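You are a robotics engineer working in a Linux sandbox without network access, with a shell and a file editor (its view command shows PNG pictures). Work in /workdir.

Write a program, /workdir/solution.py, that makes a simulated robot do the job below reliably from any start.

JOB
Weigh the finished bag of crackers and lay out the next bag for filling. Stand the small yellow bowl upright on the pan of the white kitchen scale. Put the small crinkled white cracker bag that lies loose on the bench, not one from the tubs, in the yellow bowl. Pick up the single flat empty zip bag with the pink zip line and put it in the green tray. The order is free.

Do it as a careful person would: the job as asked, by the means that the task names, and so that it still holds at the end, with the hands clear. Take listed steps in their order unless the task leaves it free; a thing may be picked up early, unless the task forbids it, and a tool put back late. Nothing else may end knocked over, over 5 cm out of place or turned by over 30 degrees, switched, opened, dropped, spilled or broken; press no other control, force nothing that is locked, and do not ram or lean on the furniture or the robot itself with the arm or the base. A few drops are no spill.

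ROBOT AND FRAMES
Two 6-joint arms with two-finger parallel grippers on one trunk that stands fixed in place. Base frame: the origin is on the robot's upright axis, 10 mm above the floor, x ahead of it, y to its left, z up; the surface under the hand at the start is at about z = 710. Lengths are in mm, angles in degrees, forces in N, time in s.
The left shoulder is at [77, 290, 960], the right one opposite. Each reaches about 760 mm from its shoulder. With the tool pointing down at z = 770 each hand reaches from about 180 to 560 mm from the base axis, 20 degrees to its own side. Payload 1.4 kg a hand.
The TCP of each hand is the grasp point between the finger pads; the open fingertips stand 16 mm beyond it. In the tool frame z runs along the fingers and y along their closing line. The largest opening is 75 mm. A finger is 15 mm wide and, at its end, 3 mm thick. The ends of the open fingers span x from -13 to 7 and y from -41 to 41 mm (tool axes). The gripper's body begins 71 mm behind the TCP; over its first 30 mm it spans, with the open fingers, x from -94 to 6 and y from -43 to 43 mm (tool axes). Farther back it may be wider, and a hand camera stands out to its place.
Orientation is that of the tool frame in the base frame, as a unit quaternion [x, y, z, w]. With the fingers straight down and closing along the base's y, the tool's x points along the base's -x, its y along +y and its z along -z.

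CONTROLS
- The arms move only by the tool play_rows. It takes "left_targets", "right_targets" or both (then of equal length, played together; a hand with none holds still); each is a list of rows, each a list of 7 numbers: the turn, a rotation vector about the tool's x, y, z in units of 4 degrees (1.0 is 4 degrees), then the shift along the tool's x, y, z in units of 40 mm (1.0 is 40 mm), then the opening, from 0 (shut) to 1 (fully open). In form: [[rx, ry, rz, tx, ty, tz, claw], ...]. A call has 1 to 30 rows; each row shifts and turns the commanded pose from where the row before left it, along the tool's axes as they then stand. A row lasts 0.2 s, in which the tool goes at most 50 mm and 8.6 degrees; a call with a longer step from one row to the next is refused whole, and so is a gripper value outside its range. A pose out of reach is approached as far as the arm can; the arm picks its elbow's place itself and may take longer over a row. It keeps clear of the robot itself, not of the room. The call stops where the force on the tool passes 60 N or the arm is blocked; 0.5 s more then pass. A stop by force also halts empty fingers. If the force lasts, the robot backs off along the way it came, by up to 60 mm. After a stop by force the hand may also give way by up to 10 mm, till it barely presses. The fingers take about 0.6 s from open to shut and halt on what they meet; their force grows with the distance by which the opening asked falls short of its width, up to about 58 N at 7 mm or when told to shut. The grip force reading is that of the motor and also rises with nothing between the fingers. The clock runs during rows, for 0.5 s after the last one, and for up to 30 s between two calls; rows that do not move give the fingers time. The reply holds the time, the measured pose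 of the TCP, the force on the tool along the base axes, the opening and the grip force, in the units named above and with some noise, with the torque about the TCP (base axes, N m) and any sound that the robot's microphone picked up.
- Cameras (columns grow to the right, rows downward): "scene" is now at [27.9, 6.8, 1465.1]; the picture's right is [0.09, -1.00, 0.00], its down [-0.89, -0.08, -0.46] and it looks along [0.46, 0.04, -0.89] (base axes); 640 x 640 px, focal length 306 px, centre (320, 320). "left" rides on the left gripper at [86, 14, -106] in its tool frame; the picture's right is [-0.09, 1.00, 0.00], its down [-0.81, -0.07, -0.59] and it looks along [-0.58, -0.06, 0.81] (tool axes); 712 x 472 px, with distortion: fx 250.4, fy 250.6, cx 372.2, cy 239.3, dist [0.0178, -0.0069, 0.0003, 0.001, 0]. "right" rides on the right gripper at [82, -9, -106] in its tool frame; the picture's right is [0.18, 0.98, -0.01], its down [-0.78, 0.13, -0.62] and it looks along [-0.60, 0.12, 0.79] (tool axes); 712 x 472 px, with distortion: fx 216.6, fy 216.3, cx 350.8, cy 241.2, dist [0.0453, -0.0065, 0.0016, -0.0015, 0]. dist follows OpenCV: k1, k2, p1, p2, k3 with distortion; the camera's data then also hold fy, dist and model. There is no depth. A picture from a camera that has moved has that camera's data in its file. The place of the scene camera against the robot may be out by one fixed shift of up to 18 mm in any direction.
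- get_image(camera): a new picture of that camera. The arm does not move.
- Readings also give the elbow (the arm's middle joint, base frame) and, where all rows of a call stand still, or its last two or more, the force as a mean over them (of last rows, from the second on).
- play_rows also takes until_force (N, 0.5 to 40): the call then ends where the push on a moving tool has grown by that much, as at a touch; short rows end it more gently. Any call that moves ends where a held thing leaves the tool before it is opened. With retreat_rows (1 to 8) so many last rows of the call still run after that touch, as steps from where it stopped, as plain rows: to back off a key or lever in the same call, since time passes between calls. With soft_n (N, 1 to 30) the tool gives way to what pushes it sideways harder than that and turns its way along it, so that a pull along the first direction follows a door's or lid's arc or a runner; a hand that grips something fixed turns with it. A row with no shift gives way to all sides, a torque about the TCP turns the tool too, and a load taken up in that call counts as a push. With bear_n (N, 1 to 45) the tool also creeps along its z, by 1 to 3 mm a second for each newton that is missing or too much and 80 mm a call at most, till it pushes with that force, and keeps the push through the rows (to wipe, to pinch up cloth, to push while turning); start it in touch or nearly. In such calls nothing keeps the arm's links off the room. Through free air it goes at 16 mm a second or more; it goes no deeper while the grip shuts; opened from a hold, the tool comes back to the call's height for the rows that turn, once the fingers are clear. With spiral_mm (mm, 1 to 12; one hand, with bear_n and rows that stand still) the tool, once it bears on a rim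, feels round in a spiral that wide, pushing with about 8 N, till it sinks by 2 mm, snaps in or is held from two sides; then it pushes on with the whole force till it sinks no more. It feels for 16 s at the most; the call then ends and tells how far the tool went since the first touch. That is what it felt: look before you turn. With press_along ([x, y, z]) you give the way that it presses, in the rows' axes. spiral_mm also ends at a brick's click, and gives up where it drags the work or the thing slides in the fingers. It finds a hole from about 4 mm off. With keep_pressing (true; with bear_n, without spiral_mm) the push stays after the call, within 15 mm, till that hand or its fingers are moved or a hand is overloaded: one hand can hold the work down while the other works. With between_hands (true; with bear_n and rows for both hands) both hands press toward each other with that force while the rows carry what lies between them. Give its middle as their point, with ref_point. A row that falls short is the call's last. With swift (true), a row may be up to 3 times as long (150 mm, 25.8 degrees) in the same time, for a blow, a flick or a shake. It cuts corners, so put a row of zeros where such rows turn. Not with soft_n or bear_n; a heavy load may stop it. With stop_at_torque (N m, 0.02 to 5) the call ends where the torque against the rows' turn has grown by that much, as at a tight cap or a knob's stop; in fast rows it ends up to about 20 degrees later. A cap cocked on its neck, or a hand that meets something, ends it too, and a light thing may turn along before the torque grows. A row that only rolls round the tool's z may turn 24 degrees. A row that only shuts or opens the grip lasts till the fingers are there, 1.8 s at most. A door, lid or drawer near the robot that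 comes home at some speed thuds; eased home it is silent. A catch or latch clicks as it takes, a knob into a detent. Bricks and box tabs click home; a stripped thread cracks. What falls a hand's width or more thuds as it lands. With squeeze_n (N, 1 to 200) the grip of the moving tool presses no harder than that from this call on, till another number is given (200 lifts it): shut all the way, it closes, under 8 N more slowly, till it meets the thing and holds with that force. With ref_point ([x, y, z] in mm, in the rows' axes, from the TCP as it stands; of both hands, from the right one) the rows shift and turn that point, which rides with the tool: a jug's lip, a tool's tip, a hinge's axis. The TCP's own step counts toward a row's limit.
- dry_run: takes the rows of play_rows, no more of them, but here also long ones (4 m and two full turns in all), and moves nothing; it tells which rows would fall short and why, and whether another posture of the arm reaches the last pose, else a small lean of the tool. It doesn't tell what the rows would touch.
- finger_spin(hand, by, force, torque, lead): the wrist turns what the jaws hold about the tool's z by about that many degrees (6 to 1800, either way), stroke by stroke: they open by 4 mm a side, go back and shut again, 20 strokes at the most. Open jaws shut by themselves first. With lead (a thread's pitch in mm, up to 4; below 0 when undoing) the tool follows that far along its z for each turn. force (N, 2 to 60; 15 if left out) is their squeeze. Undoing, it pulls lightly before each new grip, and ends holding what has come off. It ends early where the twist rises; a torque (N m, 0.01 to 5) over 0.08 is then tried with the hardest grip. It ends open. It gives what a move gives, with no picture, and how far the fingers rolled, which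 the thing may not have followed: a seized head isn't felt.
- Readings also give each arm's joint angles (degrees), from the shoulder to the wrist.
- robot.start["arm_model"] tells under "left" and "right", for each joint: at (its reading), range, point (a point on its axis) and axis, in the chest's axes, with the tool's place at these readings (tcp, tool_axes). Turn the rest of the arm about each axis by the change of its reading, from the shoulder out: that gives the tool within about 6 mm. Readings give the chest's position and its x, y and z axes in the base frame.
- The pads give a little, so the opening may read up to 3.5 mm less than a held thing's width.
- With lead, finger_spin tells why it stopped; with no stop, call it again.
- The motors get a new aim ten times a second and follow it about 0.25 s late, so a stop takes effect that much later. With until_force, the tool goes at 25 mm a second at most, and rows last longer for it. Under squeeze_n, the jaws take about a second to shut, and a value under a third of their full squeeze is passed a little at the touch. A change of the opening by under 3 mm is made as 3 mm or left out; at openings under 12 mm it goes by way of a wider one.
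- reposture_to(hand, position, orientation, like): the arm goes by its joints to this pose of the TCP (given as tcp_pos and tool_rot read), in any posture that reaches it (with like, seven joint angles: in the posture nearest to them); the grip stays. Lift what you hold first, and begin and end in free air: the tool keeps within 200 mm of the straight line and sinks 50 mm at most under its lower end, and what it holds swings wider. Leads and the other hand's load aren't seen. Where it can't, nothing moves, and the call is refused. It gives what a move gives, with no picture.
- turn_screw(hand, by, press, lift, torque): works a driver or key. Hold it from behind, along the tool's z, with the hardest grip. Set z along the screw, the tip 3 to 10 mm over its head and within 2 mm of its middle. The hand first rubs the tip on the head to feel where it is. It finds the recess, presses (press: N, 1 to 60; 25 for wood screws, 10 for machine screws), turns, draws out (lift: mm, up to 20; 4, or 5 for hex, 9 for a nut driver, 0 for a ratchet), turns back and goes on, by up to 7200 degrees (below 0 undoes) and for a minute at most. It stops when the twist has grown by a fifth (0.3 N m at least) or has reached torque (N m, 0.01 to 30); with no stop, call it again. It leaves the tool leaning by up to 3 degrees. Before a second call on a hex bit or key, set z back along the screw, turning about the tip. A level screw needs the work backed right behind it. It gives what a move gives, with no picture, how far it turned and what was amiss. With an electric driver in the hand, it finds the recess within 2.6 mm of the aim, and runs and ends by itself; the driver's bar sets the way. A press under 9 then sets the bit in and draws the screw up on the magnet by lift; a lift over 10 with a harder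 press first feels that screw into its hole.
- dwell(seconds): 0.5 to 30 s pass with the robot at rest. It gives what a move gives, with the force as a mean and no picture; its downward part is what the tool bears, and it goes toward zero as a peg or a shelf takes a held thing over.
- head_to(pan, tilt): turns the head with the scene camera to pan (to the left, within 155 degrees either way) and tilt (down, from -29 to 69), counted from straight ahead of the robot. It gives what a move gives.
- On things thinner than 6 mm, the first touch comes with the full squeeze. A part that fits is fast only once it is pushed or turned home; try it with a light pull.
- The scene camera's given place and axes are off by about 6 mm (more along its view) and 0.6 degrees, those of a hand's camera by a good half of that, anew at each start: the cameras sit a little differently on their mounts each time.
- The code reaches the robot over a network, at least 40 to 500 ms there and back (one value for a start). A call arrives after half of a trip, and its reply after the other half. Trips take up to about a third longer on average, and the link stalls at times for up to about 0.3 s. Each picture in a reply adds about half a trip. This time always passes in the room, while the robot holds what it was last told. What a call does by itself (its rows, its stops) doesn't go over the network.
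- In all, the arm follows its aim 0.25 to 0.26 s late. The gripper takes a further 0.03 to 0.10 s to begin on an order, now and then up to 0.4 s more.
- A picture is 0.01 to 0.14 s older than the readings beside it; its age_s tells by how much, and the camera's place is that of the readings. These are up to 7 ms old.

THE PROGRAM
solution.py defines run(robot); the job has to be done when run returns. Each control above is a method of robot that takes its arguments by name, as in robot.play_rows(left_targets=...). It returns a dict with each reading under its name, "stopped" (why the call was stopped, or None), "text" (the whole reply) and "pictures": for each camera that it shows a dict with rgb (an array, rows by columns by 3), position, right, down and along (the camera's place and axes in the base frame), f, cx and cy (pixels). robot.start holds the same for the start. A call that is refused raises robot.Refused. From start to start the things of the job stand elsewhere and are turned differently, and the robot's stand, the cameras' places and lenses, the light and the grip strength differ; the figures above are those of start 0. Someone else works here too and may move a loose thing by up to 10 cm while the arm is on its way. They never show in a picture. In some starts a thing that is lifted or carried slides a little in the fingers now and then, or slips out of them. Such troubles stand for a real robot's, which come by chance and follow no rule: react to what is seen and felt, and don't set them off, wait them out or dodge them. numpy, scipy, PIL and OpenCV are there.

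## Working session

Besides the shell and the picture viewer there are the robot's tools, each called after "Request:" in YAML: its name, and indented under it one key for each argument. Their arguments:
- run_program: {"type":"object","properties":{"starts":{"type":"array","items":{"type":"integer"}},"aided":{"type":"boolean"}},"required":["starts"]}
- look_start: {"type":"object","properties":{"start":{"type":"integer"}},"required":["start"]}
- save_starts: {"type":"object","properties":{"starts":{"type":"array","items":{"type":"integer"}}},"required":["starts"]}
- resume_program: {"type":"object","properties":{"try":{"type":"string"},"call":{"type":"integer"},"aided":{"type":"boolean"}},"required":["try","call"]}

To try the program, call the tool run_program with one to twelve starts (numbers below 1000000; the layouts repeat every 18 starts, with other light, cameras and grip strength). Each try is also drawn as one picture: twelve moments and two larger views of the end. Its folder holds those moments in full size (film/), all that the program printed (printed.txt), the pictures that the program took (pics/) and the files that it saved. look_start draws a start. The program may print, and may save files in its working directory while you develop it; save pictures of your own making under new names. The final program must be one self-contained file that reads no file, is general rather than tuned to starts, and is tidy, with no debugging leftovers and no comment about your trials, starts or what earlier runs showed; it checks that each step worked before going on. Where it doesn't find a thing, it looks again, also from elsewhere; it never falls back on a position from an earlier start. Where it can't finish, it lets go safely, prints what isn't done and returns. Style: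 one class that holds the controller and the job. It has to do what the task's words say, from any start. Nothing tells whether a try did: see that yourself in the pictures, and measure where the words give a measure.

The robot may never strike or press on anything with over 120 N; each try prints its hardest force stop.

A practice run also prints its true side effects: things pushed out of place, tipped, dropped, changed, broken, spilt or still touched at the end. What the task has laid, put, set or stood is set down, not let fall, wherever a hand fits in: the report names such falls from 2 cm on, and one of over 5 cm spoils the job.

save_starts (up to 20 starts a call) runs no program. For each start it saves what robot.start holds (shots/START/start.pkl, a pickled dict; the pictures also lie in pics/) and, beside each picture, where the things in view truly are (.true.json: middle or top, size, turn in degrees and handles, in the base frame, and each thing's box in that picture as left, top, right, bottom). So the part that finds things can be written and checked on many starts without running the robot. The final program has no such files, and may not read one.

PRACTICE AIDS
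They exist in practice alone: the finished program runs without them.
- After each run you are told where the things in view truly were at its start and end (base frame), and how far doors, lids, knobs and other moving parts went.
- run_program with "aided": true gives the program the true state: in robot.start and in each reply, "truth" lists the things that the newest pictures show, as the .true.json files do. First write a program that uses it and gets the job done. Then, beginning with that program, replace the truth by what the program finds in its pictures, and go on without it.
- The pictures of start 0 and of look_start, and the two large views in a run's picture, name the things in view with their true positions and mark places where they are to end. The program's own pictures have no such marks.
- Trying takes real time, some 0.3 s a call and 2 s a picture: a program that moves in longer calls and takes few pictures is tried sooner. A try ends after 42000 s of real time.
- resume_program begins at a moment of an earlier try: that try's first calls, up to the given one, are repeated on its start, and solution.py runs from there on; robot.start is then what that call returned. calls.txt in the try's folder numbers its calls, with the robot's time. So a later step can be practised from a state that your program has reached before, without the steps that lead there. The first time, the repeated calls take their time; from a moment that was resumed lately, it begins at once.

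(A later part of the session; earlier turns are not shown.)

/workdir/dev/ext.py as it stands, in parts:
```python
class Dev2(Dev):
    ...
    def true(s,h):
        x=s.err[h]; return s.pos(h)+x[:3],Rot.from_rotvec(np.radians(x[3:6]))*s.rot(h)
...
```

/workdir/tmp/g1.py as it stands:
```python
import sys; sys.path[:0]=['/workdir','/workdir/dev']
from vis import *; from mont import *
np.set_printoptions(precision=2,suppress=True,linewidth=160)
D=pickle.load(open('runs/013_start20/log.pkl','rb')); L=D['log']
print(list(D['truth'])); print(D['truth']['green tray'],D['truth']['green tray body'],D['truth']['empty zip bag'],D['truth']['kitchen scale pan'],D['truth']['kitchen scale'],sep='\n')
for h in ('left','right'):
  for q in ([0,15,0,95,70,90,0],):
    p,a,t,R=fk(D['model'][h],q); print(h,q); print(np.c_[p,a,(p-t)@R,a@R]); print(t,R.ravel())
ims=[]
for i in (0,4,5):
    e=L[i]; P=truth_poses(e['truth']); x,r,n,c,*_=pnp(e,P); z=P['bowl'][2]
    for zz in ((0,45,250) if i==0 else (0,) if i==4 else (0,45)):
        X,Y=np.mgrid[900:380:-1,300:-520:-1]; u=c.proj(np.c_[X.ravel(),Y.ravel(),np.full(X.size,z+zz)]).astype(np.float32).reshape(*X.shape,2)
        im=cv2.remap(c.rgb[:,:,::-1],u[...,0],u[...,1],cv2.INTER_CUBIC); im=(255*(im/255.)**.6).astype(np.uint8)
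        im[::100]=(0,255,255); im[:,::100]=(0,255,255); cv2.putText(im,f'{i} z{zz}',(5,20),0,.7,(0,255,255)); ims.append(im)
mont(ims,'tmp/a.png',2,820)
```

View /workdir/tmp/a.png

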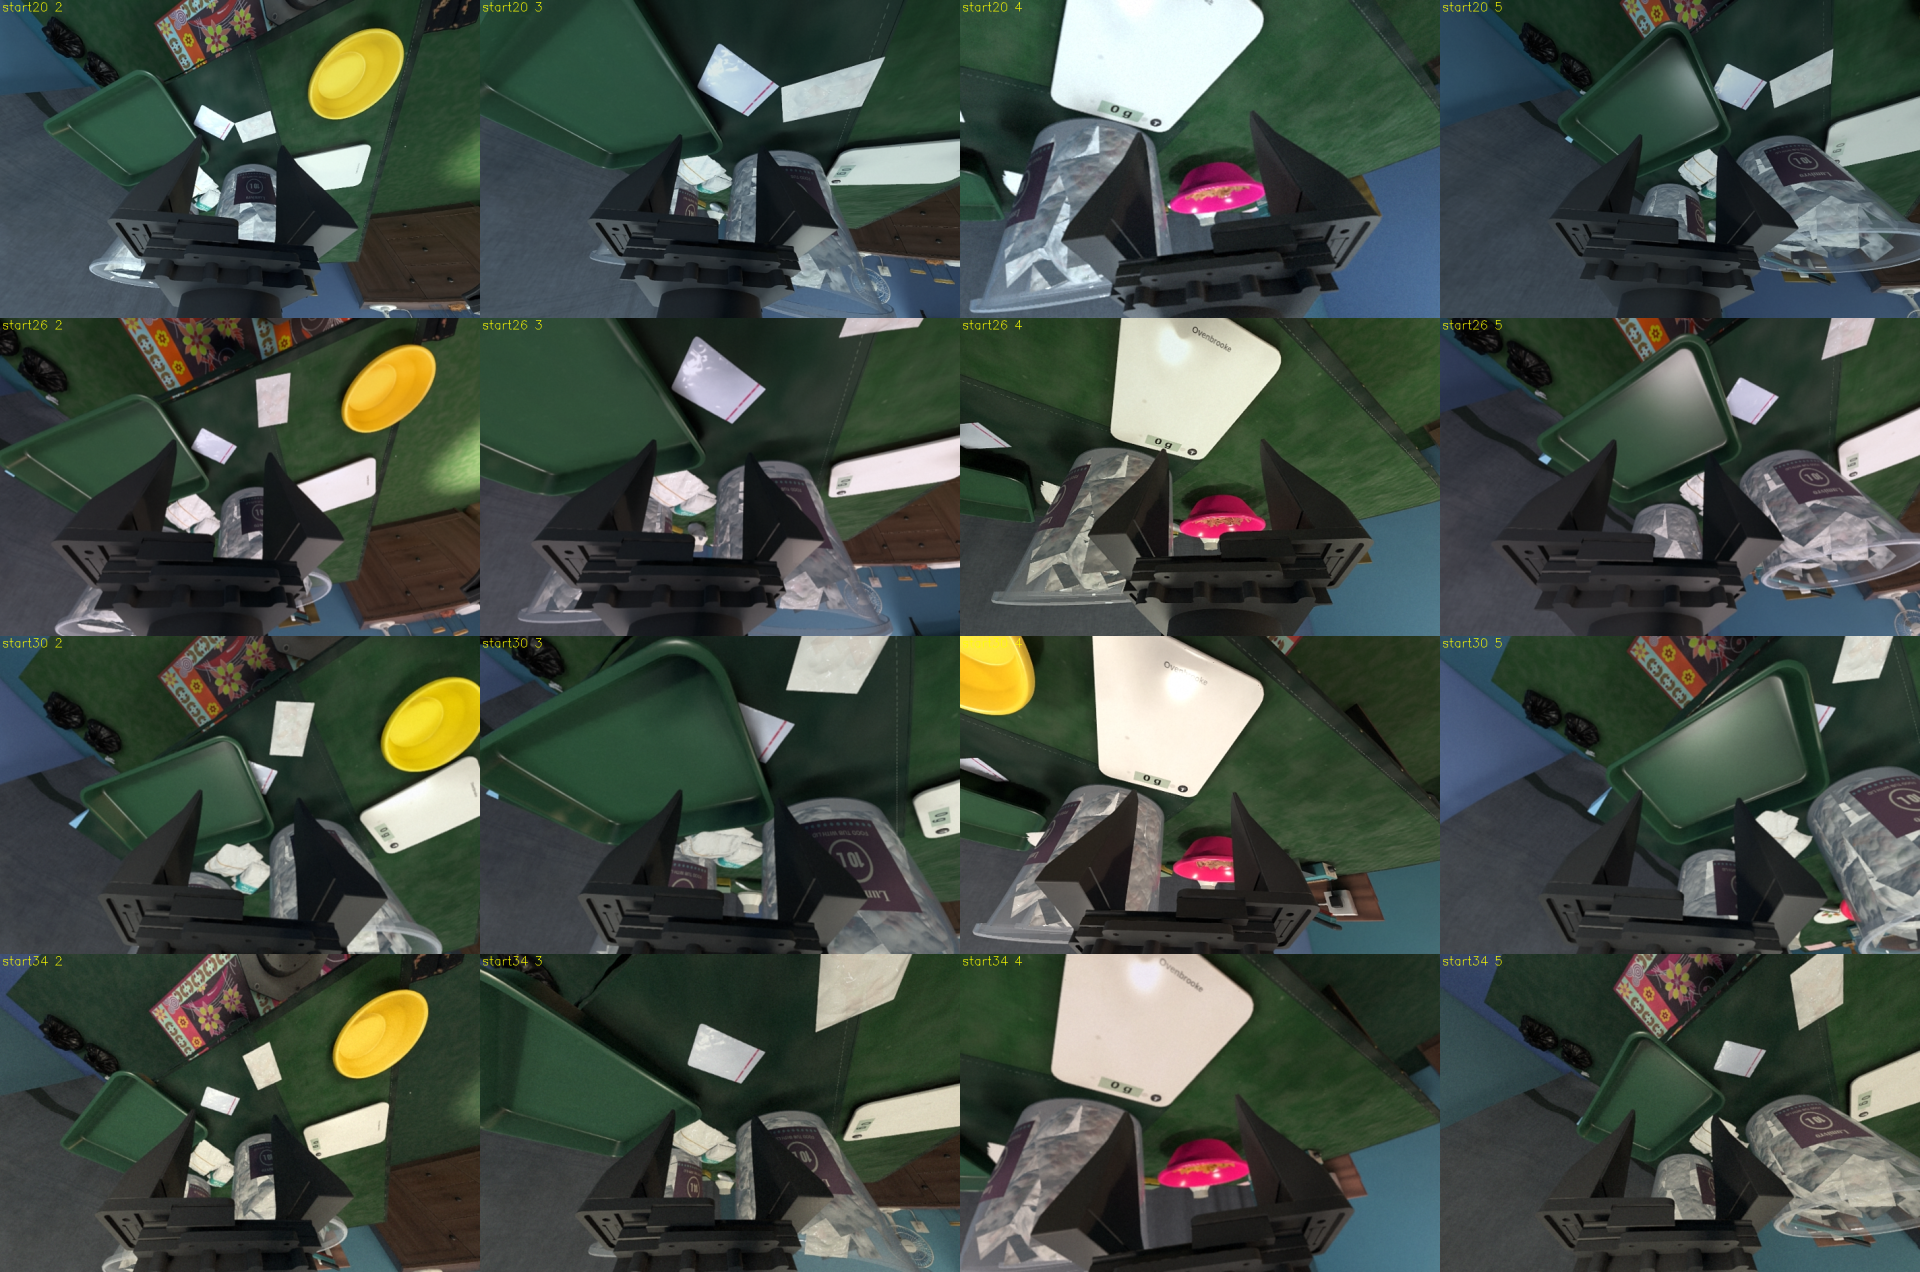

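```bash
cd /workdir && sed -i "s/D\['truth'\]\['green tray body'\],//" tmp/g1.py && python3 tmp/g1.py && python3 - <<'E'
import json,glob
for s in range(18):
    T=[o for f in glob.glob(f'/workdir/shots/{s}/pics/*.true.json') for o in (lambda j:j if isinstance(j,list) else j['things'])(json.load(open(f)))]
    print(s,{json.dumps({k:v for k,v in o.items() if k in('centre','top','yaw')}) for o in T if o['name']=='green tray'})
E
```

```text
['small yellow bowl', 'kitchen scale pan', 'fresh cracker bag', 'weighing bowl', 'empty zip bag', 'green tray', 'mixed cracker bag', 'kitchen scale', 'hanging edge of the table cloth', 'kitchen scale tare button']
{'name': 'green tray', 'top': [621.0, -372.0, 724.0], 'size': [317.0, 217.0], 'yaw': -48.0}
{'name': 'empty zip bag', 'centre': [506.0, -187.0, 720.0], 'corners': [[545.0, -149.0, 720.0], [484.0, -137.0, 720.0], [466.0, -228.0, 721.0], [527.0, -239.0, 720.0]], 'top_z': 722.0, 'own_corners': [[466.0, -228.0, 721.0], [527.0, -239.0, 720.0], [545.0, -149.0, 720.0], [484.0, -137.0, 720.0]], 'lies_open': 1.0}
{'name': 'kitchen scale pan', 'top': [525.0, 189.0, 738.0], 'size': [146.0, 140.0], 'yaw': 38.0}
{'name': 'kitchen scale', 'centre': [536.0, 175.0, 729.0], 'size': [170.0, 220.0, 18.0], 'yaw': 38.0, 'tilt': 0, 'foot_top_z': [720.0, 738.0]}
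left [0, 15, 0, 95, 70, 90, 0]
[[  60.    300.    919.1     0.      0.     -1.    295.09   -0.03   28.12    0.     -0.      1.  ]
 [  80.01  299.97  960.     -0.      1.     -0.    275.07   -0.07  -12.77   -0.      1.      0.  ]
 [  80.01  299.97  960.      0.      0.      0.    275.07   -0.07  -12.77    0.      0.      0.  ]
 [ 148.29  299.92 1215.05   -0.      1.      0.    206.76   -0.1  -267.82   -0.      1.      0.  ]
 [ 399.08  299.95 1187.58   -0.      1.      0.    -44.02   -0.09 -240.31   -0.      1.      0.  ]
 [ 438.55  300.01 1113.56    1.      0.      0.    -83.48   -0.04 -166.29   -1.     -0.      0.  ]
 [ 399.05  300.05 1078.27   -0.     -0.      1.    -43.98    0.01 -131.01    0.      0.     -1.  ]]
[355.08 300.05 947.26] [-1. -0.  0. -0.  1.  0. -0.  0. -1.]
right [0, 15, 0, 95, 70, 90, 0]
[[  60.   -300.    919.1     0.      0.      1.    295.12    0.01   28.2    -0.     -0.     -1.  ]
 [  79.99 -299.97  960.     -0.      1.     -0.    275.13    0.04  -12.7     0.      1.     -0.  ]
 [  79.99 -299.97  960.      0.      0.      0.    275.13    0.04  -12.7     0.      0.      0.  ]
 [ 148.33 -299.99 1214.97   -0.      1.     -0.    206.77    0.02 -267.68    0.      1.     -0.  ]
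 [ 399.07 -300.01 1187.61   -0.      1.     -0.    -43.97    0.01 -240.31    0.      1.     -0.  ]
 [ 438.55 -299.98 1113.63   -1.     -0.     -0.    -83.44    0.04 -166.33    1.     -0.     -0.  ]
 [ 399.1  -300.01 1078.31    0.     -0.     -1.    -43.99    0.01 -131.01    0.     -0.      1.  ]]
[ 355.12 -300.02  947.3 ] [-1.  0.  0.  0.  1. -0. -0. -0. -1.]
0 {'{"top": [599.0, -285.0, 714.0], "yaw": 136.0}'}
1 {'{"top": [583.0, -327.0, 725.0], "yaw": -49.0}'}
2 {'{"top": [621.0, -372.0, 724.0], "yaw": -48.0}'}
3 {'{"top": [609.0, -290.0, 732.0], "yaw": 130.0}'}
4 {'{"top": [700.0, -219.0, 731.0], "yaw": 145.0}'}
5 {'{"top": [619.0, -284.0, 731.0], "yaw": -49.0}'}
6 set()
7 {'{"top": [635.0, -374.0, 722.0], "yaw": -51.0}'}
8 {'{"top": [635.0, -319.0, 723.0], "yaw": -50.0}'}
9 set()
10 {'{"top": [620.0, -367.0, 727.0], "yaw": 142.0}'}
11 {'{"top": [655.0, -267.0, 723.0], "yaw": -42.0}'}
12 {'{"top": [599.0, -245.0, 729.0], "yaw": 127.0}'}
13 set()
14 {'{"top": [618.0, -393.0, 729.0], "yaw": -33.0}'}
15 {'{"top": [549.0, -341.0, 724.0], "yaw": -51.0}'}
16 {'{"top": [670.0, -363.0, 724.0], "yaw": -35.0}'}
17 {'{"top": [628.0, -255.0, 715.0], "yaw": -44.0}'}
```

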